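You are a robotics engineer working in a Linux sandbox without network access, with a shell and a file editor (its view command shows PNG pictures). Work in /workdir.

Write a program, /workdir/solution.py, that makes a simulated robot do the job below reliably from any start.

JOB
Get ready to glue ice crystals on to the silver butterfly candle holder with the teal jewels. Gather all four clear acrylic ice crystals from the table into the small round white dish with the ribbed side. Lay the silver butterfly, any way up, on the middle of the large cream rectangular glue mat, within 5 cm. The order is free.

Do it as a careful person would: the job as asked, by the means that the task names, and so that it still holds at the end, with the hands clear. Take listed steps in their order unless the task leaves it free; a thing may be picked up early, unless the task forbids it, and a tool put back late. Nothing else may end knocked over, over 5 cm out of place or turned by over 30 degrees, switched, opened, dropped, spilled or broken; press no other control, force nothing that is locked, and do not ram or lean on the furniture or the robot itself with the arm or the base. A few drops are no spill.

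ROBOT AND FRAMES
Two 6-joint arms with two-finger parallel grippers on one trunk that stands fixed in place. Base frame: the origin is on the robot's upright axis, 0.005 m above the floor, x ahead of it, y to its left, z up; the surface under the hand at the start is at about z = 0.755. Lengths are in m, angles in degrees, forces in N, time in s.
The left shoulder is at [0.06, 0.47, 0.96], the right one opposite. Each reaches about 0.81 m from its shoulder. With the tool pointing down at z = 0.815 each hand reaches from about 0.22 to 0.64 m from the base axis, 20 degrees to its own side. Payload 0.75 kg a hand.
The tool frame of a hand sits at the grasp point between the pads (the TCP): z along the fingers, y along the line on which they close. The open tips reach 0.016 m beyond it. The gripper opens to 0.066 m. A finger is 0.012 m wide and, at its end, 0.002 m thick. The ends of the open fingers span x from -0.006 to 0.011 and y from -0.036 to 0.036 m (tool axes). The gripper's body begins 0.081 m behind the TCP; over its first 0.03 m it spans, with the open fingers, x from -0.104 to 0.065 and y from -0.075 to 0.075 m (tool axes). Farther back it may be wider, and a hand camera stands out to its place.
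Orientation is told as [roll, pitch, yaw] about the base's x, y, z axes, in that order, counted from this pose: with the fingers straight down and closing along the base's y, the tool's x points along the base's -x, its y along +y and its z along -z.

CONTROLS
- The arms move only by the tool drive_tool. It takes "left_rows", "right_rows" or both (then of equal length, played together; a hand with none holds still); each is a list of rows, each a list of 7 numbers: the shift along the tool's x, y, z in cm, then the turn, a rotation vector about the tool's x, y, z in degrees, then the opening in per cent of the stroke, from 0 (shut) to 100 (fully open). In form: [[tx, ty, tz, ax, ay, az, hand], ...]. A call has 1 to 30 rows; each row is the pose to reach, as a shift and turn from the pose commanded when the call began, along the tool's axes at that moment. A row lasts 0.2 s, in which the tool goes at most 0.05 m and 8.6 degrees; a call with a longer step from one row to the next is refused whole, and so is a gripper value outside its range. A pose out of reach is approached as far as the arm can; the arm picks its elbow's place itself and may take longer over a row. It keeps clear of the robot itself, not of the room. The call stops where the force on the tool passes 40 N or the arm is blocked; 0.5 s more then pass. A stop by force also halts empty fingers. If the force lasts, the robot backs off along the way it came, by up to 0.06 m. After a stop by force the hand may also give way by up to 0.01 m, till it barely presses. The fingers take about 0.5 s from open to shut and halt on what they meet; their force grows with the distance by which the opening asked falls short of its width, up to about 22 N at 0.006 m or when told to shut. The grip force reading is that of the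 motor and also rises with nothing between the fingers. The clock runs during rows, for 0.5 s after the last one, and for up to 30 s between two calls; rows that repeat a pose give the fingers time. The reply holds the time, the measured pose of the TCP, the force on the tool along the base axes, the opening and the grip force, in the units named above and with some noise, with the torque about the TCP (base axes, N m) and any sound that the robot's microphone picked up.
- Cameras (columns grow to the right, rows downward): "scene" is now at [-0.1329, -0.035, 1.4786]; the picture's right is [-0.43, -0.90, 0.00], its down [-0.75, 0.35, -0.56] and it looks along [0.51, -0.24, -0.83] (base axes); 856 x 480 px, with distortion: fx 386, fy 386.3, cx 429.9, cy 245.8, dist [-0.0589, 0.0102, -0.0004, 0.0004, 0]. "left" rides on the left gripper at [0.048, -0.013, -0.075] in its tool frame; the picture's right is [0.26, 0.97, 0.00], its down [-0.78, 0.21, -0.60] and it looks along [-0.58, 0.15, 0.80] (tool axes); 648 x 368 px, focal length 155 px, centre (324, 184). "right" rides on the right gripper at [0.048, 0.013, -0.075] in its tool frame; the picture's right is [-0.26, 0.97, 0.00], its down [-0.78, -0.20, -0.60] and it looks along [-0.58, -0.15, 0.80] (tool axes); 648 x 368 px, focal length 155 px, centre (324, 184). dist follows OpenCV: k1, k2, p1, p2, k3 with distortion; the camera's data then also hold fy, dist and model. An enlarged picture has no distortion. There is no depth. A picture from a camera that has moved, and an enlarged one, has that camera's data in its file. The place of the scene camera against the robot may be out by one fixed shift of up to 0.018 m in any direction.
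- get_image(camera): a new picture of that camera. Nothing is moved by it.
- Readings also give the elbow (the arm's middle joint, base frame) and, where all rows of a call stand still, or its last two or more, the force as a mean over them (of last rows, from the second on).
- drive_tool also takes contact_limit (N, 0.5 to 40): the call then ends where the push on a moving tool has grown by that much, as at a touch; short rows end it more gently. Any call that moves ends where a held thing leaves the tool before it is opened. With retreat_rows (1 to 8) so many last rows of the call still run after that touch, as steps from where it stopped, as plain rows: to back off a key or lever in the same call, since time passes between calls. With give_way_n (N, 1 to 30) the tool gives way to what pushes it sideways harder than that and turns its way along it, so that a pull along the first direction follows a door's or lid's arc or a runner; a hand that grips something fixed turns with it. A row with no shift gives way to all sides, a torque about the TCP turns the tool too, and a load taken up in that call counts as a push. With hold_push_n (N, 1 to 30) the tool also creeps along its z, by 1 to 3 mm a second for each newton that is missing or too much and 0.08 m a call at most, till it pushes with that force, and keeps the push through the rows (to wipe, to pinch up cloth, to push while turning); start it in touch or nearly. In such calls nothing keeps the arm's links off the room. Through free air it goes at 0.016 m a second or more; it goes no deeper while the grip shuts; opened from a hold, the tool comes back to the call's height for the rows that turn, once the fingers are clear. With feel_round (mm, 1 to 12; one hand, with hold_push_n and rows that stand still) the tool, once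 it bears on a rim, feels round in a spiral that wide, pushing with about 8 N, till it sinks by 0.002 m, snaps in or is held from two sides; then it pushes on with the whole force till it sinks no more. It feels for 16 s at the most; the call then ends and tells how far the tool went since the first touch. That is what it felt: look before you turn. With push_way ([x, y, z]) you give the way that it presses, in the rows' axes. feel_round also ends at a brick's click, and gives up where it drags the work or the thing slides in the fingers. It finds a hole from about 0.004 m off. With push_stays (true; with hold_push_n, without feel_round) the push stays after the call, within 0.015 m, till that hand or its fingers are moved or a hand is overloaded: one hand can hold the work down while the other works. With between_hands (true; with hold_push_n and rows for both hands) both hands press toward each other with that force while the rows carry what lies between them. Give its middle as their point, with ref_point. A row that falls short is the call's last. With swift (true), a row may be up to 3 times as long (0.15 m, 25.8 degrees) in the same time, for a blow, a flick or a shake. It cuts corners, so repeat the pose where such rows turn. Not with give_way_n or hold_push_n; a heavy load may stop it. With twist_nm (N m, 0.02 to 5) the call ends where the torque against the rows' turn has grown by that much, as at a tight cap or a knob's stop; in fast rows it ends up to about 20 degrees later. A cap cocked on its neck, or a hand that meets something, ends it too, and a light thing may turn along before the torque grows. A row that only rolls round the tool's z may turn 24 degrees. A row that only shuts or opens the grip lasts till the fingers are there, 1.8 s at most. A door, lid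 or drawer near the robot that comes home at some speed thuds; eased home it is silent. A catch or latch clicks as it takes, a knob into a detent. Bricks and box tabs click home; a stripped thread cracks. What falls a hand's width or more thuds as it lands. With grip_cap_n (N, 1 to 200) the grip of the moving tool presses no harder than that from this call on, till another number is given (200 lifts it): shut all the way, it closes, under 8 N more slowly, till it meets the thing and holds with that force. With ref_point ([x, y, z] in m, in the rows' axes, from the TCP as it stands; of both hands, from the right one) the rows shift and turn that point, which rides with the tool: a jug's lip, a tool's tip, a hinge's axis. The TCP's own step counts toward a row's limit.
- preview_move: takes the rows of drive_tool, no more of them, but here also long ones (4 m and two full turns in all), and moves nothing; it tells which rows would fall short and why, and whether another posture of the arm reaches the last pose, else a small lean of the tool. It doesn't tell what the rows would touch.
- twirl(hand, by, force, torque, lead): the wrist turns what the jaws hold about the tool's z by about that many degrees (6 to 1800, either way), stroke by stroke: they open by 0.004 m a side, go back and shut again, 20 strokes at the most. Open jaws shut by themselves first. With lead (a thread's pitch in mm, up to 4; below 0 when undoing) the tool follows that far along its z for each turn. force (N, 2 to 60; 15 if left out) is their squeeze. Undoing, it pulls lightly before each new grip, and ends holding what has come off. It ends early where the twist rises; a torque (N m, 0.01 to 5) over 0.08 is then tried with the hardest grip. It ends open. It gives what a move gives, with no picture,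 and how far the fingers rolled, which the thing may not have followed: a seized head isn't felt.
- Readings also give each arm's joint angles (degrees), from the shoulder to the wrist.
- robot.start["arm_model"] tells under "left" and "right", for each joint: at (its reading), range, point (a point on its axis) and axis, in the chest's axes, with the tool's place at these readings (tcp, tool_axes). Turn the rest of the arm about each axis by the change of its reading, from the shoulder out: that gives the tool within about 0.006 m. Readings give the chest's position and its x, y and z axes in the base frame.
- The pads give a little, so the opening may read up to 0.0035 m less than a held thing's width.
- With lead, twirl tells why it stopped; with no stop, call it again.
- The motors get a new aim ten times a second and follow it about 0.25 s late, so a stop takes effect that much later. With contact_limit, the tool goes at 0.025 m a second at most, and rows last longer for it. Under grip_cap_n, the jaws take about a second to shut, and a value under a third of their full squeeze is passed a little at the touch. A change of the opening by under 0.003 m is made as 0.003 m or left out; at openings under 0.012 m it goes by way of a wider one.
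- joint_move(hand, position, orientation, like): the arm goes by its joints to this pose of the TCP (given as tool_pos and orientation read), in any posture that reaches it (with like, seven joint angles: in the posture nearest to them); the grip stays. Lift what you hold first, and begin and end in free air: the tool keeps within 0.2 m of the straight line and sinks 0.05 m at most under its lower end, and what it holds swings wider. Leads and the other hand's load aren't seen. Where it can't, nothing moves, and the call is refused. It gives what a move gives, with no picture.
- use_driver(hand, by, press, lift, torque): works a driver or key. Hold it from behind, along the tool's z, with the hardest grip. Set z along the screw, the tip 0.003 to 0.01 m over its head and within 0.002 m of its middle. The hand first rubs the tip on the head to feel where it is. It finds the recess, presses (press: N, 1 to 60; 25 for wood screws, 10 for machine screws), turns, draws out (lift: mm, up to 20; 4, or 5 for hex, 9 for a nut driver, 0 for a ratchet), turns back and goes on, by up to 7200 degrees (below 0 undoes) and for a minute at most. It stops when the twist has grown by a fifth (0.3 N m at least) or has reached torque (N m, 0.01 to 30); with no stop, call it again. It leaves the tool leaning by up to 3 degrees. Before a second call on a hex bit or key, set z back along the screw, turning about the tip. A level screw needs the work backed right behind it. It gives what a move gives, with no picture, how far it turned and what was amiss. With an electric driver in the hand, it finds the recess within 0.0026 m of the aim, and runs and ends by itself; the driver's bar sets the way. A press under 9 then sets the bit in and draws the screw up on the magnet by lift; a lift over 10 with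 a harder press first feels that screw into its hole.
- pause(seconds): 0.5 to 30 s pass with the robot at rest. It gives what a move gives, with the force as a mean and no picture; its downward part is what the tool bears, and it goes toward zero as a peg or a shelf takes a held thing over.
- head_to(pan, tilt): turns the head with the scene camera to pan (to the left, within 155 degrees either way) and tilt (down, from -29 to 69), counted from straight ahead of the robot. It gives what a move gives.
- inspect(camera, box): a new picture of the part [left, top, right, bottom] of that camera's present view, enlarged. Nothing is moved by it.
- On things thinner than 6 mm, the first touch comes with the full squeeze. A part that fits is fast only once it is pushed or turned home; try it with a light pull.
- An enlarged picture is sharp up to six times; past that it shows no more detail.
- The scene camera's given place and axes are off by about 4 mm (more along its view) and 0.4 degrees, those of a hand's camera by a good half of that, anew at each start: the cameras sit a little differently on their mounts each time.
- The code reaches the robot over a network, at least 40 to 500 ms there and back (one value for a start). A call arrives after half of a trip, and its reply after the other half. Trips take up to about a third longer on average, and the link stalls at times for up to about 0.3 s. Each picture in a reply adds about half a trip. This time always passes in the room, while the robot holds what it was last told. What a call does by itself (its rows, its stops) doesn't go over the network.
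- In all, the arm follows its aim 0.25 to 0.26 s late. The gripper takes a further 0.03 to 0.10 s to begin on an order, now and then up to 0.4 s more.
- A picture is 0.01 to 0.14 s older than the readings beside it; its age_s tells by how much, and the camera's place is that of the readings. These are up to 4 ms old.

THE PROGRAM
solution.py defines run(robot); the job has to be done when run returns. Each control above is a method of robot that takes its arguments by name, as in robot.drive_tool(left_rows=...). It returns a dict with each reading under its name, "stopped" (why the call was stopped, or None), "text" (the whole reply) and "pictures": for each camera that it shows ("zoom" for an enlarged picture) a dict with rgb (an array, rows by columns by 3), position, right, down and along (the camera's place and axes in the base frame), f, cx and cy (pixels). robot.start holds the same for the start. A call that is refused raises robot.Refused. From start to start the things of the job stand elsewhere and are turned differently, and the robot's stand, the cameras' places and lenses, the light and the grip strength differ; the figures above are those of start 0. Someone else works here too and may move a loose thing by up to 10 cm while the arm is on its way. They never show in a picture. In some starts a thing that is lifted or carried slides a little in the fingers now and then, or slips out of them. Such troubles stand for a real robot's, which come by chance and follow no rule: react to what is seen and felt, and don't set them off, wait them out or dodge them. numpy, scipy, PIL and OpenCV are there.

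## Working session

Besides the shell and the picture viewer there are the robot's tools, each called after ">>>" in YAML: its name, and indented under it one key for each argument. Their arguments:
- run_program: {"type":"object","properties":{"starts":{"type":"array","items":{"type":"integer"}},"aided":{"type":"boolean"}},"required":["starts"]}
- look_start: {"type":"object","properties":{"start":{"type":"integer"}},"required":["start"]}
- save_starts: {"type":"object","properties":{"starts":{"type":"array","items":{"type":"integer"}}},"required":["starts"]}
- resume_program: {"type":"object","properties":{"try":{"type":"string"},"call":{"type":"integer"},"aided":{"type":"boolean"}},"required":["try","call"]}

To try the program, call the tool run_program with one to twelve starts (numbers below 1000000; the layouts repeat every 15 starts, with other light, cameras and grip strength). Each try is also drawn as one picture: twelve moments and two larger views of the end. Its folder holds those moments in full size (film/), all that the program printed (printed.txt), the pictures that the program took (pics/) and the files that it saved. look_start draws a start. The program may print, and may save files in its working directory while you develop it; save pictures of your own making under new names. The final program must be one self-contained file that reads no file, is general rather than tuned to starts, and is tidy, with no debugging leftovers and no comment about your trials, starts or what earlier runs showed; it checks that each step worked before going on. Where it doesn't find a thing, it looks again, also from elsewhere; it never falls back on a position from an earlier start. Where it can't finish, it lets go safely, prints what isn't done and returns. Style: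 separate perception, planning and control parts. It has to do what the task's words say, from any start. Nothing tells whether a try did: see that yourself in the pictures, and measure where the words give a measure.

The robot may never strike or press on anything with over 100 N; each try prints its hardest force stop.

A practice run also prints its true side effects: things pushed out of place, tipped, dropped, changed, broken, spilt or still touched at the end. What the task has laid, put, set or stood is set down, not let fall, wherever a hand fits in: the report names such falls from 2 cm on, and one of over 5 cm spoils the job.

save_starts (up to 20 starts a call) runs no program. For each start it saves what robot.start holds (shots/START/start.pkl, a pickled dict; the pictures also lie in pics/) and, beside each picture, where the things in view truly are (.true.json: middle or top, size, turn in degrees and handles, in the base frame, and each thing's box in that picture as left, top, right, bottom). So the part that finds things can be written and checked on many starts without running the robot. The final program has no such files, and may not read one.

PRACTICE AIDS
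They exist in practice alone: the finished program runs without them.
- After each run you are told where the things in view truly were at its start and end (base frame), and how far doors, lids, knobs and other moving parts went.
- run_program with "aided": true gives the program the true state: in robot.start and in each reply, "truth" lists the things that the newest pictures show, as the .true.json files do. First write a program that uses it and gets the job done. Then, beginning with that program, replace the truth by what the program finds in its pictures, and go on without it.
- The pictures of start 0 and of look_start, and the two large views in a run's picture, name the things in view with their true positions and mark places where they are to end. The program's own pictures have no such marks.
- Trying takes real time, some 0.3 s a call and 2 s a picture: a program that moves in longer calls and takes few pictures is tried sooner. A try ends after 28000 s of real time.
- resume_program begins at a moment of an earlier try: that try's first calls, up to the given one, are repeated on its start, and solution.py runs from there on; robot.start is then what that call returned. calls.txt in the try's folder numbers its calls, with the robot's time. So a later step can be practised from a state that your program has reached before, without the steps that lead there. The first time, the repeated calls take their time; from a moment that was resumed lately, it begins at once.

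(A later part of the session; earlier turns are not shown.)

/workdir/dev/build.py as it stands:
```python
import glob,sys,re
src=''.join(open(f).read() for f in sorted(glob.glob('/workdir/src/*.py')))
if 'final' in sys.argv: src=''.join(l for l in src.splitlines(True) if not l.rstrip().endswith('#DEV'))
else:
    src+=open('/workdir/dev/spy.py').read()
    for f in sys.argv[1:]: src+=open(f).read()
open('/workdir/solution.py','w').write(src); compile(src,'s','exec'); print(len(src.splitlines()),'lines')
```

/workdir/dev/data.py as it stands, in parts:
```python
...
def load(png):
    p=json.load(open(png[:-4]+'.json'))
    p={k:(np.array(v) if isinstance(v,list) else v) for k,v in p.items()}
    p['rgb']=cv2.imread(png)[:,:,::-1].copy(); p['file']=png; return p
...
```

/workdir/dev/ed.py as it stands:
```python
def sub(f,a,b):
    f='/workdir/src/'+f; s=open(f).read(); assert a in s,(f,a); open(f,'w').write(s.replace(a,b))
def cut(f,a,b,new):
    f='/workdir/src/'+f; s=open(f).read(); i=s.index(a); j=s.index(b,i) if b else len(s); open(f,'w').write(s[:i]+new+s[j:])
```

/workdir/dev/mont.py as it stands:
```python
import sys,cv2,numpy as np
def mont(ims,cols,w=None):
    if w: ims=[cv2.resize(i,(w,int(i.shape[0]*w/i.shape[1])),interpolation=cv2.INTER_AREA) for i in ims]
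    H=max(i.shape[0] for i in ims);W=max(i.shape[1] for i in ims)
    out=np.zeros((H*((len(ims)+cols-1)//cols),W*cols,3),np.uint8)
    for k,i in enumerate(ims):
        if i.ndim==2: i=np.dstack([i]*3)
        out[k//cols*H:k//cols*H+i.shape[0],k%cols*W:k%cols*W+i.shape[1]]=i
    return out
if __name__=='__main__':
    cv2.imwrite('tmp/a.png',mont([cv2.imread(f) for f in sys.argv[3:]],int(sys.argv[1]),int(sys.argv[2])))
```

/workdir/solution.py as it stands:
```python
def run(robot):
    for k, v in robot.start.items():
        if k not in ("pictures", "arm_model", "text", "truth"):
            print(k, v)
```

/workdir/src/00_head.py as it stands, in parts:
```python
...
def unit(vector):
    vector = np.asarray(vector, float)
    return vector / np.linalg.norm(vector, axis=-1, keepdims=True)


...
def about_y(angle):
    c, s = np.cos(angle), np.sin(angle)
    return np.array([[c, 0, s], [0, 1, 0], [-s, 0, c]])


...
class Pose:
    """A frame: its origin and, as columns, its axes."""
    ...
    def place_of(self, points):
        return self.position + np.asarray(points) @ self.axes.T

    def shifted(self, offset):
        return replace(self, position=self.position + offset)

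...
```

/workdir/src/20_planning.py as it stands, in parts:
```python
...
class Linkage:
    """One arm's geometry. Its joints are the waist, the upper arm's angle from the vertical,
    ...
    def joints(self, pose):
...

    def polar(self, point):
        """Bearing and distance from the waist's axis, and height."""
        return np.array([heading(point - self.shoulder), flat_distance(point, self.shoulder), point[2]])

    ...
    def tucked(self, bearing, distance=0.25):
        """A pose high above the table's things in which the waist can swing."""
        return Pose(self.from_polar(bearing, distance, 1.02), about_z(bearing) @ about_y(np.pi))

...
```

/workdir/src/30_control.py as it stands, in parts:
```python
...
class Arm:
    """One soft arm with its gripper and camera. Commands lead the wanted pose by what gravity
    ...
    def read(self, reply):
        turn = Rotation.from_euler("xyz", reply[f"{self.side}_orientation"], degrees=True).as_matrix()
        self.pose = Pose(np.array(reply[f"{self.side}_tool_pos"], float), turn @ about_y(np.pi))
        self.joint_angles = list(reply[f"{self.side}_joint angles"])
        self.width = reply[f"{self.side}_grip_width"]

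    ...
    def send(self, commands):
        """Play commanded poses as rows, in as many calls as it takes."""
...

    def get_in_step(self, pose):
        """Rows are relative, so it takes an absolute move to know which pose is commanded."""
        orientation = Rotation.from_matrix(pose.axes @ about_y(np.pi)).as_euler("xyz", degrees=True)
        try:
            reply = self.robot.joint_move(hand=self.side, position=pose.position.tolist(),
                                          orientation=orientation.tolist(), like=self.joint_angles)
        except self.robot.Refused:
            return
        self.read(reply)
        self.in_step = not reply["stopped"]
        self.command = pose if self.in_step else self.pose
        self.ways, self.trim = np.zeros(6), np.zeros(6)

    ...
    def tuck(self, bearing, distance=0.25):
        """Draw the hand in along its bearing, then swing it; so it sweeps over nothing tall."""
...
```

>>> resume_program:
  try: "018_start124"
  call: 4

```text
start 124: the program ran to its end; ended at 14 s after 0 calls; force stops 0; side effects: none; picture: runs/020_start124/film.png
truly, at the start (base frame, m): acrylic ice crystal middle [0.365, 0.401, 0.772], turned -16.0 degrees; bead dish top [0.461, 0.35, 0.773], turned 100.0 degrees; acrylic ice crystal middle [0.463, 0.615, 0.772], turned 173.0 degrees; acrylic ice crystal middle [0.403, 0.552, 0.772], turned 23.0 degrees; acrylic ice crystal middle [0.3, 0.456, 0.772], turned 124.0 degrees; jewelled butterfly candle holder middle [0.624, 0.353, 0.784], turned 159.0 degrees; silicone glue mat middle [0.423, 0.091, 0.766], turned -164.0 degrees; bead dish middle [0.461, 0.35, 0.788], turned 100.0 degrees; tweezers middle [0.557, 0.525, 0.77], turned 12.0 degrees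; tweezers leg middle [0.55, 0.528, 0.77], turned to -0.0 degrees (shut 0.0, open 4.0); wax gem picker middle [0.567, 0.561, 0.769], turned 1.0 degrees; large rhinestone sheet middle [0.602, 0.449, 0.765], turned -68.0 degrees; spare rhinestone sheet middle [0.56, 0.641, 0.765], turned -81.0 degrees; hot glue stick middle [0.658, -0.022, 0.877], turned -85.0 degrees; glue gun trigger middle [0.661, -0.062, 0.841], slid to -0.0 (shut 0.0, open 0.008); cordless glue gun middle [0.663, -0.08, 0.829], turned -85.0 degrees
truly, at the end (base frame, m): acrylic ice crystal middle [0.365, 0.401, 0.772], turned -16.0 degrees; bead dish top [0.461, 0.35, 0.773], turned 100.0 degrees; acrylic ice crystal middle [0.463, 0.615, 0.772], turned 173.0 degrees; acrylic ice crystal middle [0.403, 0.552, 0.772], turned 23.0 degrees; acrylic ice crystal middle [0.3, 0.456, 0.772], turned 124.0 degrees; jewelled butterfly candle holder middle [0.624, 0.353, 0.784], turned 159.0 degrees; silicone glue mat middle [0.423, 0.091, 0.766], turned -164.0 degrees
truly, parts that move: tweezers leg turns from 0 (shut) to 4 (open) degrees: -0 at the start, -0 to -0 on the way, -0 at the end; glue gun trigger slides from 0 (shut) to 8 (open) mm: -0 at the start, -0 to -0 on the way, -0 at the end
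stopped stopped in row 15 (right hand): the arm was blocked; the commanded pose is now the measured one
time_s 13.7
left_tool_pos [0.06, 0.719, 1.0199]
left_orientation [-0.1, -0.1, 90.0]
left_ft_force [1.4, 1.2, -0.2]
left_ft_torque [0.03, 0.13, -0.02]
left_grip_width 0.066
left_grasp_force 0.0
left_joint angles [-90.0, -20.3, 0.0, 118.4, 0.1, 81.9, -0.1]
left_elbow [0.0601, 0.4221, 1.2619]
right_tool_pos [0.2704, 0.0015, 1.0634]
right_orientation [0.0, 1.8, 64.5]
right_ft_force [-5.1, -11.5, -10.7]
right_ft_torque [-0.33, 0.13, -0.02]
right_grip_width 0.066
right_grasp_force 0.0
right_joint angles [65.9, 52.9, 0.0, 2.8, 0.1, 126.2, 1.4]
right_elbow [0.1721, -0.219, 1.0939]
right joints allow a turn about the tool's z of [0.0, 0.0]
chest position [-0.0001, -0.0003, 0.9602]
chest axes [[1.0, 0.0, 0.0], [0.0, 1.0, 0.0], [0.0, 0.0, 1.0]]
head pan, tilt [22.2, 46.3]
stops so far 1
stopped in row 15 (right hand) the arm was blocked; the commanded pose is now the measured one
```

>>> save_starts:
  starts: [124]

```text
shots/124: start.pkl, pics/000_scene.true.json, pics/000_right.true.json, pics/000_left.true.json
```

```bash
cd /workdir && python3 - <<'E'
import pickle,glob,numpy as np
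np.set_printoptions(suppress=True,linewidth=200)
A=[]
for f in sorted(glob.glob('shots/*/start.pkl'),key=lambda f:int(f.split('/')[1])):
    s=pickle.load(open(f,'rb'))
    for k in('left','right'):
        q=s[k+'_joint angles']; A.append(q)
        if q[3]<25 or abs(q[4])>5 or q[5]<30 or abs(q[6])>100: print(f.split('/')[1],k,q,s[k+'_tool_pos'])
A=np.array(A); print(A.min(0),A.max(0))
m=s['arm_model']['right']; print(m['range'],m['at'])
E
```

```text
11 left [66.0, 57.8, 0.0, 11.2, 0.1, 113.0, 65.8] [0.2874, -0.0402, 0.9769]
27 left [64.0, 46.2, 0.0, 19.6, 0.1, 115.1, 64.0] [0.2911, -0.0052, 1.0478]
35 right [58.2, 51.5, 0.0, 22.7, 0.0, 106.7, 58.0] [0.3538, 0.0038, 0.9819]
38 left [57.7, 49.9, 0.0, 22.8, 0.0, 108.4, 57.6] [0.3541, 0.0046, 0.9975]
42 left [57.7, 51.5, 0.0, 19.8, 0.1, 109.6, 57.7] [0.3551, 0.0025, 0.9965]
46 right [65.7, 51.8, 0.0, 19.6, 0.0, 109.5, 65.6] [0.2876, 0.035, 0.9949]
58 right [57.8, 52.0, 0.0, 18.4, 0.0, 110.6, 57.7] [0.3545, -0.0029, 0.9985]
64 right [65.9, 50.9, 0.0, 24.1, 0.0, 105.9, 65.8] [0.2873, 0.0384, 0.9807]
83 right [66.0, 52.5, 0.0, 20.6, 0.1, 107.9, 65.8] [0.2866, 0.0395, 0.983]
94 right [66.1, 53.3, 0.0, 19.4, 0.0, 108.1, 65.9] [0.287, 0.0414, 0.9807]
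124 right [65.9, 56.5, 0.0, 10.1, 0.0, 114.1, 65.8] [0.2871, 0.0375, 0.9948]
[-88.6 -27.2   0.   10.1  -0.2  77.6 -88.6] [ 66.1  57.8   0.  118.    0.2 115.1  65.9]
[[-175.0, 175.0], [-104.0, 70.0], [0.0, 0.0], [2.0, 178.0], [-175.0, 175.0], [-105.0, 126.0], [-175.0, 175.0]] [65.87, 56.53, 0.0, 10.13, 0.04, 114.1, 65.75]
```

```bash
cd /workdir && ls runs/019_start124/film runs/019_start124/pics && python3 - <<'E'
import cv2,glob,numpy as np
a=cv2.imread('shots/124/pics/000_scene.png')
fs=sorted(glob.glob('runs/019_start124/film/*.png'))
ims=[a]+[cv2.resize(cv2.imread(f),a.shape[1::-1]) for f in fs[-1:]]
cv2.imwrite('tmp/m.png',np.hstack(ims))
E
grep -h "joint_move" runs/01[2-8]_*/calls.txt | wc -l; for d in runs/012_start11 runs/013_start11 runs/005_start38; do head -7 $d/calls.txt | tr '\n' ';'; echo; done
```

```text
runs/019_start124/film:
00_0s.png
01_0s.png
02_0s.png
03_6s.png
04_6s.png
05_6s.png
06_6s.png
07_6s.png
08_6s.png
09_9s.png
10_9s.png
11_9s.png
140
1 3.9 s drive_tool;2 4.7 s drive_tool;3 5.8 s joint_move;4 12.4 s drive_tool;5 15.4 s drive_tool;6 16.9 s drive_tool;7 17.7 s joint_move;
1 2.8 s joint_move;2 9.4 s drive_tool;3 10.4 s drive_tool;4 11.5 s joint_move;5 16.4 s drive_tool;6 16.5 s get_image;7 16.6 s inspect;
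1 2.9 s drive_tool;2 4.0 s drive_tool;3 5.2 s joint_move;4 7.1 s drive_tool;5 8.1 s drive_tool;6 9.0 s drive_tool;7 9.9 s drive_tool;ls: cannot access 'runs/019_start124/pics': No such file or directory
```

View /workdir/tmp/m.png

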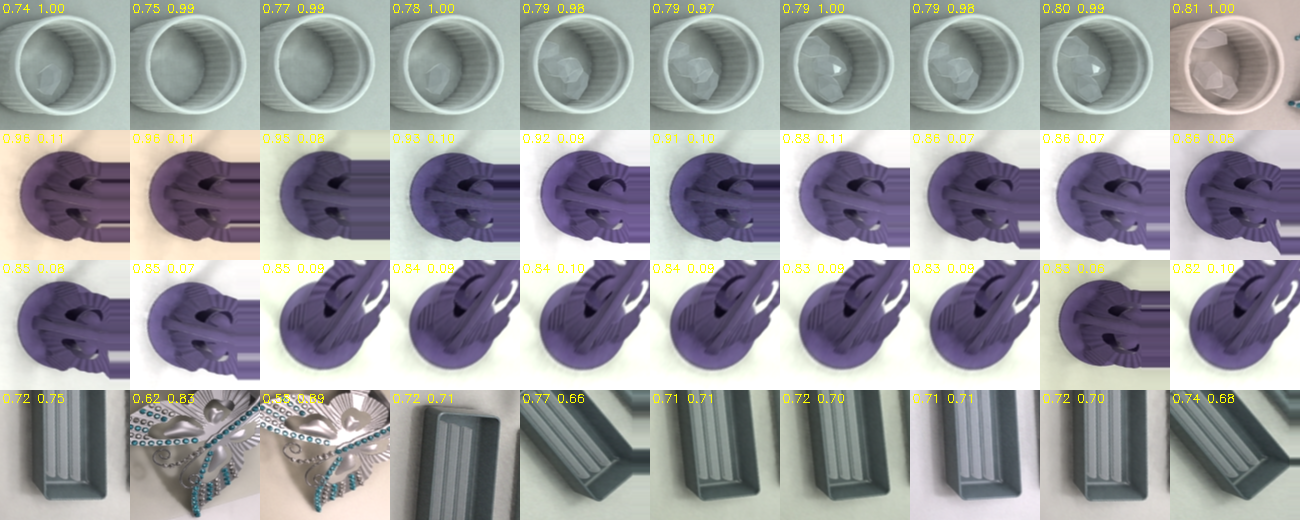

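```bash
cd /workdir && cat > dev/e4.py <<'E'

def run(robot):
    arm = Arm(robot, "right")
    print("pose", arm.pose.position, np.degrees(arm.linkage.joints(arm.pose)), arm.joint_angles, arm.linkage.lengths, arm.linkage.shoulder)
    pose = arm.linkage.tucked(arm.linkage.polar(arm.pose.position)[0])
    orientation = Rotation.from_matrix(pose.axes @ about_y(np.pi)).as_euler("xyz", degrees=True)
    print(pose.position, orientation)
    for k in range(2):
        r = robot.joint_move(hand="right", position=pose.position.tolist(), orientation=orientation.tolist(), like=arm.joint_angles)
        arm.read(r)
        print("\n".join(l for l in r["text"].splitlines() if not l.startswith(("left", "chest", "head"))))
        robot.get_image(camera="scene")
E
python3 dev/build.py dev/e4.py
```

```text
1776 lines
```

>>> resume_program:
  try: "018_start124"
  call: 2

```text
start 124: the program crashed; ended at 6 s after 0 calls; force stops 0; side effects: none; picture: runs/022_start124/film.png
truly, at the start (base frame, m): acrylic ice crystal middle [0.365, 0.401, 0.772], turned -16.0 degrees; bead dish top [0.461, 0.35, 0.773], turned 100.0 degrees; acrylic ice crystal middle [0.463, 0.615, 0.772], turned 173.0 degrees; acrylic ice crystal middle [0.403, 0.552, 0.772], turned 23.0 degrees; acrylic ice crystal middle [0.3, 0.456, 0.772], turned 124.0 degrees; jewelled butterfly candle holder middle [0.624, 0.353, 0.784], turned 159.0 degrees; silicone glue mat middle [0.423, 0.091, 0.766], turned -164.0 degrees; bead dish middle [0.461, 0.35, 0.788], turned 100.0 degrees; tweezers middle [0.557, 0.525, 0.77], turned 12.0 degrees; tweezers leg middle [0.55, 0.528, 0.77], turned to -0.0 degrees (shut 0.0, open 4.0); wax gem picker middle [0.567, 0.561, 0.769],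 turned 1.0 degrees; large rhinestone sheet middle [0.602, 0.449, 0.765], turned -68.0 degrees; spare rhinestone sheet middle [0.56, 0.641, 0.765], turned -81.0 degrees; hot glue stick middle [0.658, -0.022, 0.877], turned -85.0 degrees; glue gun trigger middle [0.661, -0.062, 0.841], slid to -0.0 (shut 0.0, open 0.008); cordless glue gun middle [0.663, -0.08, 0.829], turned -85.0 degrees
truly, at the end (base frame, m): acrylic ice crystal middle [0.365, 0.401, 0.772], turned -16.0 degrees; bead dish top [0.461, 0.35, 0.773], turned 100.0 degrees; acrylic ice crystal middle [0.463, 0.615, 0.772], turned 173.0 degrees; acrylic ice crystal middle [0.403, 0.552, 0.772], turned 23.0 degrees; acrylic ice crystal middle [0.3, 0.456, 0.772], turned 124.0 degrees; jewelled butterfly candle holder middle [0.624, 0.353, 0.784], turned 159.0 degrees; silicone glue mat middle [0.423, 0.091, 0.766], turned -164.0 degrees; hot glue stick middle [0.658, -0.022, 0.877], turned -85.0 degrees; glue gun trigger middle [0.661, -0.062, 0.841], slid to -0.0 (shut 0.0, open 0.008); bead dish middle [0.461, 0.35, 0.788], turned 100.0 degrees; cordless glue gun middle [0.663, -0.08, 0.829], turned -85.0 degrees
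truly, parts that move: tweezers leg turns from 0 (shut) to 4 (open) degrees: -0 at the start, -0 to -0 on the way, -0 at the end; glue gun trigger slides from 0 (shut) to 8 (open) mm: -0 at the start, -0 to -0 on the way, -0 at the end
Traceback (most recent call last):
  File "solution.py", line 1767, in run
    arm = Arm(robot, "right")
  File "solution.py", line 1176, in __init__
    self.lens = Picture.from_reply(robot.start["pictures"][side]).carried_by(self.pose.inverse())
                                   ~~~~~~~~~~~~~~~~~~~~~~~^^^^^^
KeyError: 'right'
```

```bash
cd /workdir && sed -i 's/^    arm = Arm(robot, "right")/    robot.start["pictures"] = robot.get_image(camera="right")["pictures"]\n    arm = Arm(robot, "right")/' dev/e4.py && python3 dev/build.py dev/e4.py
```

```text
1777 lines
```

>>> resume_program:
  try: "018_start124"
  call: 2

```text
start 124: the program ran to its end; ended at 12 s after 5 calls; force stops 0; side effects: none; picture: runs/023_start124/film.png
truly, at the start (base frame, m): acrylic ice crystal middle [0.365, 0.401, 0.772], turned -16.0 degrees; bead dish top [0.461, 0.35, 0.773], turned 100.0 degrees; acrylic ice crystal middle [0.463, 0.615, 0.772], turned 173.0 degrees; acrylic ice crystal middle [0.403, 0.552, 0.772], turned 23.0 degrees; acrylic ice crystal middle [0.3, 0.456, 0.772], turned 124.0 degrees; jewelled butterfly candle holder middle [0.624, 0.353, 0.784], turned 159.0 degrees; silicone glue mat middle [0.423, 0.091, 0.766], turned -164.0 degrees; bead dish middle [0.461, 0.35, 0.788], turned 100.0 degrees; tweezers middle [0.557, 0.525, 0.77], turned 12.0 degrees; tweezers leg middle [0.55, 0.528, 0.77], turned to -0.0 degrees (shut 0.0, open 4.0); wax gem picker middle [0.567, 0.561, 0.769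], turned 1.0 degrees; large rhinestone sheet middle [0.602, 0.449, 0.765], turned -68.0 degrees; spare rhinestone sheet middle [0.56, 0.641, 0.765], turned -81.0 degrees; hot glue stick middle [0.658, -0.022, 0.877], turned -85.0 degrees; glue gun trigger middle [0.661, -0.062, 0.841], slid to -0.0 (shut 0.0, open 0.008); cordless glue gun middle [0.663, -0.08, 0.829], turned -85.0 degrees
truly, at the end (base frame, m): acrylic ice crystal middle [0.365, 0.401, 0.772], turned -16.0 degrees; bead dish top [0.461, 0.35, 0.773], turned 100.0 degrees; acrylic ice crystal middle [0.463, 0.615, 0.772], turned 173.0 degrees; acrylic ice crystal middle [0.403, 0.552, 0.772], turned 23.0 degrees; acrylic ice crystal middle [0.3, 0.456, 0.772], turned 124.0 degrees; jewelled butterfly candle holder middle [0.624, 0.353, 0.784], turned 159.0 degrees; silicone glue mat middle [0.423, 0.091, 0.766], turned -164.0 degrees
truly, parts that move: tweezers leg turns from 0 (shut) to 4 (open) degrees: -0 at the start, -0 to -0 on the way, -0 at the end; glue gun trigger slides from 0 (shut) to 8 (open) mm: -0 at the start, -0 to -0 on the way, -0 at the end
pose [0.2871 0.0374 0.9948] [ 65.8959  67.2548   0.      -0.0146 113.5066  65.7883] [65.9, 56.7, 0.0, 9.8, 0.0, 114.2, 65.8] [0.3059 0.2999 0.1997] [ 0.0599 -0.4703  0.9602]
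[ 0.162  -0.2421  1.02  ] [ 0.     -0.     65.8911]
time_s: 9.8
right_tool_pos: [0.2705, -0.0, 1.0693]
right_orientation: [-0.1, 1.1, 63.9]
right_ft_force: [4.3, 10.2, 8.6]
right_ft_torque: [0.3, -0.06, 0.02]
right_grip_width: 0.066
right_grasp_force: 0.1
right_joint angles: [65.9, 52.7, 0.0, 1.7, -0.1, 126.7, 1.9]
right_elbow: [0.172, -0.2188, 1.094]
time_s: 11.6
right_tool_pos: [0.2705, -0.0, 1.0693]
right_orientation: [-0.1, 1.1, 63.9]
right_ft_force: [5.3, 11.3, 8.8]
right_ft_torque: [0.29, -0.02, 0.03]
right_grip_width: 0.066
right_grasp_force: 0.1
right_joint angles: [65.9, 52.7, 0.0, 1.7, -0.1, 126.7, 1.9]
right_elbow: [0.172, -0.2188, 1.094]
```

```bash
cd /workdir && cat > dev/e4.py <<'E'

def run(robot):
    robot.start["pictures"] = robot.get_image(camera="right")["pictures"]
    arm = Arm(robot, "right")
    first = arm.pose
    def go(pose, like):
        orientation = Rotation.from_matrix(pose.axes @ about_y(np.pi)).as_euler("xyz", degrees=True)
        try:
            r = robot.joint_move(hand="right", position=pose.position.tolist(), orientation=orientation.tolist(), **({"like": like} if like else {}))
        except robot.Refused as e:
            print("refused", e); return
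        arm.read(r)
        print(r["time_s"], r["stopped"], pose.position, arm.pose.position, arm.joint_angles)
    pose = arm.linkage.tucked(arm.linkage.polar(arm.pose.position)[0])
    like = [arm.joint_angles[0], -20, 0, 118, 0, 82, 0]
    go(pose, like)
    if np.linalg.norm(pose.position - arm.pose.position) > 0.03:
        go(arm.pose, arm.joint_angles)
        go(pose, like)
    if np.linalg.norm(pose.position - arm.pose.position) > 0.03:
        go(arm.linkage.tucked(arm.linkage.polar(arm.pose.position)[0], 0.35), like)
E
python3 dev/build.py dev/e4.py
```

```text
1785 lines
```

>>> resume_program:
  try: "018_start124"
  call: 2

```text
start 124: the program ran to its end; ended at 18 s after 5 calls; force stops 0; side effects: none; picture: runs/024_start124/film.png
truly, at the start (base frame, m): acrylic ice crystal middle [0.365, 0.401, 0.772], turned -16.0 degrees; bead dish top [0.461, 0.35, 0.773], turned 100.0 degrees; acrylic ice crystal middle [0.463, 0.615, 0.772], turned 173.0 degrees; acrylic ice crystal middle [0.403, 0.552, 0.772], turned 23.0 degrees; acrylic ice crystal middle [0.3, 0.456, 0.772], turned 124.0 degrees; jewelled butterfly candle holder middle [0.624, 0.353, 0.784], turned 159.0 degrees; silicone glue mat middle [0.423, 0.091, 0.766], turned -164.0 degrees; bead dish middle [0.461, 0.35, 0.788], turned 100.0 degrees; tweezers middle [0.557, 0.525, 0.77], turned 12.0 degrees; tweezers leg middle [0.55, 0.528, 0.77], turned to -0.0 degrees (shut 0.0, open 4.0); wax gem picker middle [0.567, 0.561, 0.769], turned 1.0 degrees; large rhinestone sheet middle [0.602, 0.449, 0.765], turned -68.0 degrees; spare rhinestone sheet middle [0.56, 0.641, 0.765], turned -81.0 degrees; hot glue stick middle [0.658, -0.022, 0.877], turned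 -85.0 degrees; glue gun trigger middle [0.661, -0.062, 0.841], slid to -0.0 (shut 0.0, open 0.008); cordless glue gun middle [0.663, -0.08, 0.829], turned -85.0 degrees
truly, at the end (base frame, m): acrylic ice crystal middle [0.365, 0.401, 0.772], turned -16.0 degrees; bead dish top [0.461, 0.35, 0.773], turned 100.0 degrees; acrylic ice crystal middle [0.463, 0.615, 0.772], turned 173.0 degrees; acrylic ice crystal middle [0.403, 0.552, 0.772], turned 23.0 degrees; acrylic ice crystal middle [0.3, 0.456, 0.772], turned 124.0 degrees; jewelled butterfly candle holder middle [0.624, 0.353, 0.784], turned 159.0 degrees; silicone glue mat middle [0.423, 0.091, 0.766], turned -164.0 degrees
truly, parts that move: tweezers leg turns from 0 (shut) to 4 (open) degrees: -0 at the start, -0 to -0 on the way, -0 at the end; glue gun trigger slides from 0 (shut) to 8 (open) mm: -0 at the start, -0 to -0 on the way, -0 at the end
9.8 None [ 0.162  -0.2421  1.02  ] [ 0.2705 -0.      1.0693] [65.9, 52.7, 0.0, 1.7, -0.1, 126.7, 1.9]
12.9 None [ 0.2705 -0.      1.0693] [0.2707 0.0005 1.0657] [65.9, 53.1, 0.0, 1.6, -0.1, 126.8, 1.9]
15.9 None [ 0.162  -0.2421  1.02  ] [0.2707 0.0005 1.0657] [65.9, 53.1, 0.0, 1.7, -0.1, 126.7, 1.1]
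17.3 None [ 0.2029 -0.1509  1.02  ] [0.2707 0.0005 1.0657] [65.9, 53.1, 0.0, 1.7, -0.1, 126.7, 1.1]
```

```bash
cd /workdir && cat > dev/e4.py <<'E'

def run(robot):
    robot.start["pictures"] = robot.get_image(camera="right")["pictures"]
    arm = Arm(robot, "right")
    L = arm.linkage
    def on_sphere(pose, rise, inward):
        wrist = pose.place_of([0, 0, -L.lengths[2]])
        goal = L.shoulder + (L.lengths[:2].sum() - inward) * unit(wrist + rise * UP - L.shoulder)
        return pose.shifted(goal - wrist)
    def do(tag, steps):
        p = arm.pose
        try: arm.send([on_sphere(first, *s) for s in steps])
        except Setback as e: print(e)
        print(tag, arm.pose.position, arm.joint_angles)
    first = arm.pose
    down = [(0, -0.003), (0, -0.003), (-0.015, 0), (-0.03, 0.003), (-0.04, 0.012), (-0.04, 0.03), (-0.04, 0.03)]
    for k in range(3):
        do("down", down)
        do(" out", [(-0.04, 0.01), (-0.04, -0.003), (-0.04, -0.003)])
        do(" up", [(-0.025, 0), (-0.01, 0.003), (0, 0.012), (0.0, 0.012)])
E
python3 dev/build.py dev/e4.py
```

```text
1784 lines
```

>>> resume_program:
  try: "018_start124"
  call: 2

```text
start 124: the program ran to its end; ended at 23 s after 10 calls; force stops 0; side effects: none; picture: runs/025_start124/film.png
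truly, at the start (base frame, m): acrylic ice crystal middle [0.365, 0.401, 0.772], turned -16.0 degrees; bead dish top [0.461, 0.35, 0.773], turned 100.0 degrees; acrylic ice crystal middle [0.463, 0.615, 0.772], turned 173.0 degrees; acrylic ice crystal middle [0.403, 0.552, 0.772], turned 23.0 degrees; acrylic ice crystal middle [0.3, 0.456, 0.772], turned 124.0 degrees; jewelled butterfly candle holder middle [0.624, 0.353, 0.784], turned 159.0 degrees; silicone glue mat middle [0.423, 0.091, 0.766], turned -164.0 degrees; bead dish middle [0.461, 0.35, 0.788], turned 100.0 degrees; tweezers middle [0.557, 0.525, 0.77], turned 12.0 degrees; tweezers leg middle [0.55, 0.528, 0.77], turned to -0.0 degrees (shut 0.0, open 4.0); wax gem picker middle [0.567, 0.561, 0.769], turned 1.0 degrees; large rhinestone sheet middle [0.602, 0.449, 0.765], turned -68.0 degrees; spare rhinestone sheet middle [0.56, 0.641, 0.765], turned -81.0 degrees; hot glue stick middle [0.658, -0.022, 0.877], turned -85.0 degrees; glue gun trigger middle [0.661, -0.062, 0.841], slid to -0.0 (shut 0.0, open 0.008); cordless glue gun middle [0.663, -0.08, 0.829], turned -85.0 degrees
truly, at the end (base frame, m): acrylic ice crystal middle [0.365, 0.401, 0.772], turned -16.0 degrees; bead dish top [0.461, 0.35, 0.773], turned 100.0 degrees; acrylic ice crystal middle [0.463, 0.615, 0.772], turned 173.0 degrees; acrylic ice crystal middle [0.403, 0.552, 0.772], turned 23.0 degrees; acrylic ice crystal middle [0.3, 0.456, 0.772], turned 124.0 degrees; jewelled butterfly candle holder middle [0.624, 0.353, 0.784], turned 159.0 degrees; silicone glue mat middle [0.423, 0.091, 0.766], turned -164.0 degrees; hot glue stick middle [0.658, -0.022, 0.877], turned -85.0 degrees; glue gun trigger middle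 [0.661, -0.062, 0.841], slid to -0.0 (shut 0.0, open 0.008); cordless glue gun middle [0.663, -0.08, 0.829], turned -85.0 degrees; bead dish middle [0.461, 0.35, 0.788], turned 100.0 degrees; hot glue stick middle [0.583, -0.236, 0.771], turned -85.0 degrees
truly, parts that move: tweezers leg turns from 0 (shut) to 4 (open) degrees: -0 at the start, -0 to -0 on the way, -0 at the end; glue gun trigger slides from 0 (shut) to 8 (open) mm: -0 at the start, -0 to -0 on the way, -0 at the end
down [0.2818 0.0249 0.9357] [65.8, 43.8, 0.0, 46.3, 0.1, 92.4, 65.9]
 out [0.2928 0.0494 0.9659] [65.8, 58.1, 0.0, 12.9, 0.1, 109.2, 65.8]
 up [0.2814 0.0249 0.9747] [65.9, 44.8, 0.0, 36.9, 0.1, 100.8, 65.8]
down [0.28   0.0213 0.9351] [65.8, 42.6, 0.0, 48.6, 0.1, 91.2, 65.9]
 out [0.2925 0.049  0.9663] [65.8, 56.9, 0.0, 15.3, 0.1, 108.0, 65.8]
 up [0.2814 0.0242 0.9751] [65.9, 44.7, 0.0, 37.0, 0.1, 100.8, 65.8]
down [0.2798 0.0207 0.9362] [65.8, 42.3, 0.0, 48.8, 0.1, 91.3, 65.8]
 out [0.2923 0.0485 0.9653] [65.8, 55.9, 0.0, 17.3, 0.1, 107.0, 65.8]
 up [0.2815 0.0241 0.9755] [65.9, 44.6, 0.0, 37.0, 0.1, 100.8, 65.8]
```

```bash
cd /workdir/dev && python3 - <<'E'
from ed import *
sub('20_planning.py','''    def polar(self, point):''','''    def stretched(self, pose, sink, slack):
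        """The pose lowered by sink and shifted till the arm is just slack short of straight."""
        wrist = pose.place_of([0, 0, -self.lengths[2]]) - self.shoulder
        return pose.shifted((self.lengths[:2].sum() - slack) * unit(wrist - sink * UP) - wrist)

    def polar(self, point):''')
sub('30_control.py','''    def get_in_step(self, pose):
        """Rows are relative, so it takes an absolute move to know which pose is commanded."""
''','''    def fold_elbow(self):
        """A straight elbow can fold either way; it folds upward if the hand sinks as it comes in."""
        stages = [(0, -0.003), (0, -0.003), (0.015, 0), (0.03, 0.003), (0.035, 0.012), (0.03, 0.025)]
        self.send([self.linkage.stretched(self.pose, sink, slack) for sink, slack in stages])

    def get_in_step(self, pose):
        """Rows are relative, so it takes an absolute move to know which pose is commanded."""
        if self.linkage.joints(self.pose)[2] < np.radians(12):
            self.fold_elbow()
''')
E
cd .. && cat > dev/e4.py <<'E'

def run(robot):
    robot.start["pictures"] = robot.get_image(camera="right")["pictures"]
    arm = Arm(robot, "right")
    print(np.degrees(arm.linkage.joints(arm.pose)))
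    fold = arm.fold_elbow
    def f():
        fold(); print("folded", arm.pose.position, arm.joint_angles)
    arm.fold_elbow = f
    arm.tuck(-np.pi / 2)
    print(arm.pose.position, arm.joint_angles)
E
python3 dev/build.py dev/e4.py; python3 - <<'E'
import sys; sys.path.insert(0,'/workdir/dev')
from per import *
import glob
for f in sorted(glob.glob('/workdir/shots/*/start.pkl'),key=lambda f:int(f.split('/')[3])):
    s=pickle.load(open(f,'rb'))
    for k in('left','right'):
        q=s[k+'_joint angles']
        if q[3]<30:
            L=Linkage(s['arm_model'][k],s['chest position']); p=Pose(np.array(s[k+'_tool_pos']),Rotation.from_euler('xyz',s[k+'_orientation'],degrees=True).as_matrix()@about_y(np.pi))
            print(f.split('/')[3],k,q[3],np.degrees(L.joints(p)[2]).round(1),p.position)
E
```

```text
1787 lines
11 left 11.2 0.0 [ 0.2874 -0.0402  0.9769]
27 left 19.6 8.4 [ 0.2911 -0.0052  1.0478]
29 right 29.8 18.6 [0.2878 0.0312 0.9851]
35 right 22.7 11.6 [0.3538 0.0038 0.9819]
38 left 22.8 11.7 [0.3541 0.0046 0.9975]
42 left 19.8 8.1 [0.3551 0.0025 0.9965]
46 right 19.6 8.1 [0.2876 0.035  0.9949]
50 right 27.0 15.5 [0.2884 0.0282 0.9989]
58 right 18.4 6.7 [ 0.3545 -0.0029  0.9985]
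64 right 24.1 12.8 [0.2873 0.0384 0.9807]
68 right 27.5 16.6 [0.2873 0.0343 0.9827]
83 right 20.6 9.3 [0.2866 0.0395 0.983 ]
94 right 19.4 8.3 [0.287  0.0414 0.9807]
124 right 10.1 0.0 [0.2871 0.0375 0.9948]
```

>>> resume_program:
  try: "018_start124"
  call: 4

```text
start 124: the program crashed; ended at 24 s after 4 calls; force stops 0; side effects: none; picture: runs/026_start124/film.png
truly, at the start (base frame, m): acrylic ice crystal middle [0.365, 0.401, 0.772], turned -16.0 degrees; bead dish top [0.461, 0.35, 0.773], turned 100.0 degrees; acrylic ice crystal middle [0.463, 0.615, 0.772], turned 173.0 degrees; acrylic ice crystal middle [0.403, 0.552, 0.772], turned 23.0 degrees; acrylic ice crystal middle [0.3, 0.456, 0.772], turned 124.0 degrees; jewelled butterfly candle holder middle [0.624, 0.353, 0.784], turned 159.0 degrees; silicone glue mat middle [0.423, 0.091, 0.766], turned -164.0 degrees; bead dish middle [0.461, 0.35, 0.788], turned 100.0 degrees; tweezers middle [0.557, 0.525, 0.77], turned 12.0 degrees; tweezers leg middle [0.55, 0.528, 0.77], turned to -0.0 degrees (shut 0.0, open 4.0); wax gem picker middle [0.567, 0.561, 0.769], turned 1.0 degrees; large rhinestone sheet middle [0.602, 0.449, 0.765], turned -68.0 degrees; spare rhinestone sheet middle [0.56, 0.641, 0.765], turned -81.0 degrees; hot glue stick middle [0.658, -0.022, 0.877], turned -85.0 degrees; glue gun trigger middle [0.661, -0.062, 0.841], slid to -0.0 (shut 0.0, open 0.008); cordless glue gun middle [0.663, -0.08, 0.829], turned -85.0 degrees
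truly, at the end (base frame, m): acrylic ice crystal middle [0.365, 0.401, 0.772], turned -16.0 degrees; bead dish top [0.461, 0.35, 0.773], turned 100.0 degrees; acrylic ice crystal middle [0.463, 0.615, 0.772], turned 173.0 degrees; acrylic ice crystal middle [0.403, 0.552, 0.772], turned 23.0 degrees; acrylic ice crystal middle [0.3, 0.456, 0.772], turned 124.0 degrees; jewelled butterfly candle holder middle [0.624, 0.353, 0.784], turned 159.0 degrees; silicone glue mat middle [0.423, 0.091, 0.766], turned -164.0 degrees
truly, parts that move: tweezers leg turns from 0 (shut) to 4 (open) degrees: -0 at the start, -0 to -0 on the way, -0 at the end; glue gun trigger slides from 0 (shut) to 8 (open) mm: -0 at the start, -0 to -0 on the way, -0 at the end
[ 65.9379  55.8308   8.2682   0.051  117.7004   1.4609]
folded [0.2719 0.0044 1.0448] [65.9, 55.4, 0.0, 1.9, 0.1, 126.6, 1.4]
Traceback (most recent call last):
  File "solution.py", line 1786, in run
    arm.tuck(-np.pi / 2)
    ~~~~~~~~^^^^^^^^^^^^
  File "solution.py", line 1346, in tuck
    self.swing(station)
    ~~~~~~~~~~^^^^^^^^^
  File "solution.py", line 1271, in swing
    self.glide(lambda share: self.linkage.arc(start, goal, share),
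    ~~~~~~~~~~^^^^^^^^^^^^^^^^^^^^^^^^^^^^^^^^^^^^^^^^^^^^^^^^^^^^
  File "solution.py", line 1266, in glide
    self.follow([way((1 - np.cos(np.pi * (k + 1) / count)) / 2) for k in range(count)])
    ~~~~~~~~~~~^^^^^^^^^^^^^^^^^^^^^^^^^^^^^^^^^^^^^^^^^^^^^^^^^^^^^^^^^^^^^^^^^^^^^^^^
  File "solution.py", line 1262, in follow
    self.send(commands + commands[-1:])
    ~~~~~~~~~^^^^^^^^^^^^^^^^^^^^^^^^^^
  File "solution.py", line 1227, in send
    raise Setback(f"the {self.side} arm stopped: {reply['stopped']}")
<run_path>.Setback: the right arm stopped: stopped in row 16 (right hand): the arm was blocked; the commanded pose is now the measured one
```

```bash
cd /workdir/dev && python3 - <<'E'
from ed import *
sub('30_control.py','[(0, -0.003), (0, -0.003), (0.015, 0), (0.03, 0.003), (0.035, 0.012), (0.03, 0.025)]','[(0, -0.02)] * 4 + [(0.02, -0.005), (0.04, 0.005), (0.045, 0.015), (0.03, 0.025)]')
E
cd ..; python3 dev/build.py dev/e4.py
```

```text
1787 lines
```

>>> resume_program:
  try: "018_start124"
  call: 4

```text
start 124: the program ran to its end; ended at 27 s after 5 calls; force stops 0; side effects: none; picture: runs/027_start124/film.png
truly, at the start (base frame, m): acrylic ice crystal middle [0.365, 0.401, 0.772], turned -16.0 degrees; bead dish top [0.461, 0.35, 0.773], turned 100.0 degrees; acrylic ice crystal middle [0.463, 0.615, 0.772], turned 173.0 degrees; acrylic ice crystal middle [0.403, 0.552, 0.772], turned 23.0 degrees; acrylic ice crystal middle [0.3, 0.456, 0.772], turned 124.0 degrees; jewelled butterfly candle holder middle [0.624, 0.353, 0.784], turned 159.0 degrees; silicone glue mat middle [0.423, 0.091, 0.766], turned -164.0 degrees; bead dish middle [0.461, 0.35, 0.788], turned 100.0 degrees; tweezers middle [0.557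, 0.525, 0.77], turned 12.0 degrees; tweezers leg middle [0.55, 0.528, 0.77], turned to -0.0 degrees (shut 0.0, open 4.0); wax gem picker middle [0.567, 0.561, 0.769], turned 1.0 degrees; large rhinestone sheet middle [0.602, 0.449, 0.765], turned -68.0 degrees; spare rhinestone sheet middle [0.56, 0.641, 0.765], turned -81.0 degrees; hot glue stick middle [0.658, -0.022, 0.877], turned -85.0 degrees; glue gun trigger middle [0.661, -0.062, 0.841], slid to -0.0 (shut 0.0, open 0.008); cordless glue gun middle [0.663, -0.08, 0.829], turned -85.0 degrees
truly, at the end (base frame, m): acrylic ice crystal middle [0.365, 0.401, 0.772], turned -16.0 degrees; bead dish top [0.461, 0.35, 0.773], turned 100.0 degrees; acrylic ice crystal middle [0.463, 0.615, 0.772], turned 173.0 degrees; acrylic ice crystal middle [0.403, 0.552, 0.772], turned 23.0 degrees; acrylic ice crystal middle [0.3, 0.456, 0.772], turned 124.0 degrees; jewelled butterfly candle holder middle [0.624, 0.353, 0.784], turned 159.0 degrees; silicone glue mat middle [0.423, 0.091, 0.766], turned -164.0 degrees
truly, parts that move: tweezers leg turns from 0 (shut) to 4 (open) degrees: -0 at the start, -0 to -0 on the way, -0 at the end; glue gun trigger slides from 0 (shut) to 8 (open) mm: -0 at the start, -0 to -0 on the way, -0 at the end
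[ 65.9379  55.8308   8.2682   0.051  117.7004   1.4609]
folded [0.2714 0.0041 1.0567] [65.9, 50.6, 0.0, 9.1, 0.1, 123.0, 1.4]
[ 0.0605 -0.7187  1.0194] [-89.8, -20.4, 0.0, 118.6, -0.1, 81.7, 0.0]
```

```bash
cd /workdir && python3 dev/build.py
```

```text
1776 lines
```

>>> run_program:
  starts: [124,11,112,9,58]

```text
start 124: the program ran to its end; ended at 450 s after 269 calls; force stops 0; side effects: none; picture: runs/028_start124/film.png
truly, at the start (base frame, m): acrylic ice crystal middle [0.365, 0.401, 0.772], turned -16.0 degrees; bead dish top [0.461, 0.35, 0.773], turned 100.0 degrees; acrylic ice crystal middle [0.463, 0.615, 0.772], turned 173.0 degrees; acrylic ice crystal middle [0.403, 0.552, 0.772], turned 23.0 degrees; acrylic ice crystal middle [0.3, 0.456, 0.772], turned 124.0 degrees; jewelled butterfly candle holder middle [0.624, 0.353, 0.784], turned 159.0 degrees; silicone glue mat middle [0.423, 0.091, 0.766], turned -164.0 degrees; bead dish middle [0.461, 0.35, 0.788], turned 100.0 degrees; tweezers middle [0.557, 0.525, 0.77], turned 12.0 degrees; tweezers leg middle [0.55, 0.528, 0.77], turned to -0.0 degrees (shut 0.0, open 4.0); wax gem picker middle [0.567, 0.561, 0.769], turned 1.0 degrees; large rhinestone sheet middle [0.602, 0.449, 0.765], turned -68.0 degrees; spare rhinestone sheet middle [0.56, 0.641, 0.765], turned -81.0 degrees; hot glue stick middle [0.658, -0.022, 0.877], turned -85.0 degrees; glue gun trigger middle [0.661, -0.062, 0.841], slid to -0.0 (shut 0.0, open 0.008); cordless glue gun middle [0.663, -0.08, 0.829], turned -85.0 degrees
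truly, at the end (base frame, m): acrylic ice crystal middle [0.485, 0.32, 0.78], turned -43.0 degrees; bead dish top [0.467, 0.336, 0.773], turned 95.0 degrees; acrylic ice crystal middle [0.456, 0.347, 0.78], turned 123.0 degrees; acrylic ice crystal middle [0.472, 0.336, 0.785], turned -68.0 degrees; acrylic ice crystal middle [0.439, 0.352, 0.785], turned -126.0 degrees; jewelled butterfly candle holder middle [0.431, 0.074, 0.785], turned 149.0 degrees; silicone glue mat middle [0.423, 0.091, 0.766], turned -164.0 degrees
truly, parts that move: tweezers leg turns from 0 (shut) to 4 (open) degrees: -0 at the start, -0 to -0 on the way, -0 at the end; glue gun trigger slides from 0 (shut) to 8 (open) mm: -0 at the start, -0 to -0 on the way, -0 at the end
Done: the crystals are in the dish and the butterfly lies on the mat.

start 11: the program ran to its end; ended at 1279 s after 626 calls; force stops 0; side effects: none; picture: runs/028_start11/film.png
truly, at the start (base frame, m): acrylic ice crystal middle [0.745, -0.498, 0.768], turned -178.0 degrees; bead dish top [0.574, -0.506, 0.769], turned 68.0 degrees; acrylic ice crystal middle [0.667, -0.469, 0.768], turned 145.0 degrees; acrylic ice crystal middle [0.547, -0.397, 0.768], turned -117.0 degrees; acrylic ice crystal middle [0.46, -0.538, 0.768], turned 131.0 degrees; jewelled butterfly candle holder middle [0.744, -0.716, 0.779], turned 114.0 degrees; silicone glue mat middle [0.426, -0.788, 0.762], turned 172.0 degrees
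truly, at the end (base frame, m): acrylic ice crystal middle [0.769, -0.497, 0.768], turned 150.0 degrees; bead dish top [0.571, -0.508, 0.769], turned 69.0 degrees; acrylic ice crystal middle [0.582, -0.51, 0.776], turned -175.0 degrees; acrylic ice crystal middle [0.558, -0.511, 0.78], turned -176.0 degrees; acrylic ice crystal middle [0.594, -0.52, 0.783], turned 168.0 degrees; jewelled butterfly candle holder middle [0.411, -0.81, 0.781], turned 69.0 degrees; silicone glue mat middle [0.425, -0.788, 0.762], turned 173.0 degrees
truly, parts that move: tweezers leg turns from 0 (shut) to 4 (open) degrees: -0 at the start, -0 to -0 on the way, -0 at the end
Trying again: the fingers missed a crystal
Trying again: the right arm stopped: stopped in row 3 (right hand): the held thing left the tool; the commanded pose is now the measured one
Trying again: no crystal to grasp where one was sighted
Trying again: the fingers missed a crystal
Not done: only 3 of the crystals are known to be in the dish.

start 112: the program ran to its end; ended at 418 s after 236 calls; force stops 0; side effects: none; picture: runs/028_start112/film.png
truly, at the start (base frame, m): acrylic ice crystal middle [0.32, 0.147, 0.774], turned 179.0 degrees; bead dish top [0.384, 0.068, 0.775], turned -155.0 degrees; acrylic ice crystal middle [0.355, 0.306, 0.774], turned -90.0 degrees; acrylic ice crystal middle [0.349, 0.359, 0.774], turned -35.0 degrees; acrylic ice crystal middle [0.243, 0.09, 0.774], turned -107.0 degrees; jewelled butterfly candle holder middle [0.601, 0.115, 0.785], turned 156.0 degrees; silicone glue mat middle [0.39, -0.203, 0.767], turned -83.0 degrees; bead dish middle [0.384, 0.068, 0.79], turned -155.0 degrees; hot glue stick middle [0.615, -0.262, 0.878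], turned -88.0 degrees; seven-stone rhinestone strip middle [0.502, 0.4, 0.768], turned -84.0 degrees; tweezers leg middle [0.536, 0.293, 0.771], turned to -0.0 degrees (shut 0.0, open 4.0); wax gem picker middle [0.555, 0.326, 0.77], turned -2.0 degrees; hot glue stick middle [0.651, -0.136, 0.77], turned -88.0 degrees; tweezers middle [0.543, 0.29, 0.771], turned 9.0 degrees; spare rhinestone sheet middle [0.552, 0.406, 0.767], turned -84.0 degrees; glue gun trigger middle [0.617, -0.301, 0.843], slid to -0.0 (shut 0.0, open 0.008)
truly, at the end (base frame, m): acrylic ice crystal middle [0.403, 0.08, 0.783], turned 165.0 degrees; bead dish top [0.379, 0.07, 0.775], turned -159.0 degrees; acrylic ice crystal middle [0.366, 0.076, 0.782], turned -57.0 degrees; acrylic ice crystal middle [0.392, 0.048, 0.782], turned -55.0 degrees; acrylic ice crystal middle [0.385, 0.072, 0.784], turned -81.0 degrees; jewelled butterfly candle holder middle [0.369, -0.209, 0.787], turned 117.0 degrees; silicone glue mat middle [0.39, -0.204, 0.767], turned -83.0 degrees
truly, parts that move: tweezers leg turns from 0 (shut) to 4 (open) degrees: -0 at the start, -0 to -0 on the way, -0 at the end; glue gun trigger slides from 0 (shut) to 8 (open) mm: -0 at the start, -0 to -0 on the way, -0 at the end; glue gun switch slides from 0 (shut) to 7 (open) mm: 0 at the start, 0 to 0 on the way, 0 at the end
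Done: the crystals are in the dish and the butterfly lies on the mat.

start 9: the program ran to its end; ended at 353 s after 256 calls; force stops 0; side effects: none; picture: runs/028_start9/film.png
truly, at the start (base frame, m): acrylic ice crystal middle [0.411, 0.235, 0.775], turned 103.0 degrees; bead dish top [0.39, 0.042, 0.776], turned -84.0 degrees; acrylic ice crystal middle [0.343, 0.214, 0.775], turned -89.0 degrees; acrylic ice crystal middle [0.3, 0.131, 0.775], turned -66.0 degrees; acrylic ice crystal middle [0.291, -0.019, 0.775], turned 94.0 degrees; jewelled butterfly candle holder middle [0.63, 0.061, 0.787], turned 150.0 degrees; silicone glue mat middle [0.401, -0.19, 0.769], turned -90.0 degrees; bead dish middle [0.39, 0.042, 0.791], turned -84.0 degrees; tweezers leg middle [0.585, 0.246, 0.773], turned to -0.0 degrees (shut 0.0, open 4.0); tweezers middle [0.592, 0.241, 0.773], turned 3.0 degrees; wax gem picker middle [0.607, 0.276, 0.772], turned -8.0 degrees; spare rhinestone sheet middle [0.613, 0.355, 0.768], turned -90.0 degrees; large rhinestone sheet middle [0.624, 0.159, 0.768], turned -77.0 degrees; hot glue stick middle [0.603, -0.315, 0.88], turned -94.0 degrees; teaspoon middle [0.629, 0.439, 0.775], turned -6.0 degrees
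truly, at the end (base frame, m): acrylic ice crystal middle [0.384, 0.055, 0.783], turned 139.0 degrees; bead dish top [0.395, 0.042, 0.776], turned -83.0 degrees; acrylic ice crystal middle [0.411, 0.023, 0.783], turned -59.0 degrees; acrylic ice crystal middle [0.402, 0.039, 0.789], turned -52.0 degrees; jewelled butterfly candle holder middle [0.4, -0.188, 0.788], turned 121.0 degrees; silicone glue mat middle [0.401, -0.19, 0.769], turned -90.0 degrees
truly, parts that move: tweezers leg turns from 0 (shut) to 4 (open) degrees: -0 at the start, -0 to -0 on the way, -0 at the end; glue gun trigger slides from 0 (shut) to 8 (open) mm: -0 at the start, -0 to -0 on the way, -0 at the end
Done: the crystals are in the dish and the butterfly lies on the mat.

start 58: the program ran to its end; ended at 381 s after 256 calls; force stops 0; side effects: none; picture: runs/028_start58/film.png
truly, at the start (base frame, m): acrylic ice crystal middle [0.368, 0.28, 0.777], turned 123.0 degrees; bead dish top [0.387, 0.143, 0.778], turned -85.0 degrees; acrylic ice crystal middle [0.305, 0.244, 0.777], turned 19.0 degrees; acrylic ice crystal middle [0.361, 0.337, 0.777], turned -114.0 degrees; acrylic ice crystal middle [0.309, 0.148, 0.777], turned 124.0 degrees; jewelled butterfly candle holder middle [0.602, 0.153, 0.788], turned 157.0 degrees; silicone glue mat middle [0.374, -0.144, 0.77], turned 45.0 degrees; bead dish middle [0.387, 0.143, 0.793], turned -85.0 degrees; seven-stone rhinestone strip middle [0.497, 0.437, 0.771], turned -83.0 degrees; spare rhinestone sheet middle [0.547, 0.443, 0.77], turned -83.0 degrees; tweezers leg middle [0.534, 0.33, 0.774], turned to -0.0 degrees (shut 0.0, open 4.0); wax gem picker middle [0.551, 0.363, 0.773], turned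 -1.0 degrees; hot glue stick middle [0.624, -0.223, 0.881], turned -87.0 degrees; tweezers middle [0.541, 0.327, 0.774], turned 10.0 degrees; hot glue stick middle [0.657, -0.097, 0.773], turned -87.0 degrees; teaspoon middle [0.552, 0.528, 0.777], turned 1.0 degrees
truly, at the end (base frame, m): acrylic ice crystal middle [0.38, 0.158, 0.785], turned 104.0 degrees; bead dish top [0.388, 0.136, 0.778], turned -86.0 degrees; acrylic ice crystal middle [0.388, 0.138, 0.79], turned -48.0 degrees; acrylic ice crystal middle [0.395, 0.111, 0.785], turned -77.0 degrees; acrylic ice crystal middle [0.41, 0.127, 0.785], turned 152.0 degrees; jewelled butterfly candle holder middle [0.383, -0.158, 0.79], turned 118.0 degrees; silicone glue mat middle [0.374, -0.144, 0.77], turned 45.0 degrees
truly, parts that move: tweezers leg turns from 0 (shut) to 4 (open) degrees: -0 at the start, -0 to -0 on the way, -0 at the end; glue gun trigger slides from 0 (shut) to 8 (open) mm: -0 at the start, -0 to -0 on the way, -0 at the end
Done: the crystals are in the dish and the butterfly lies on the mat.
```

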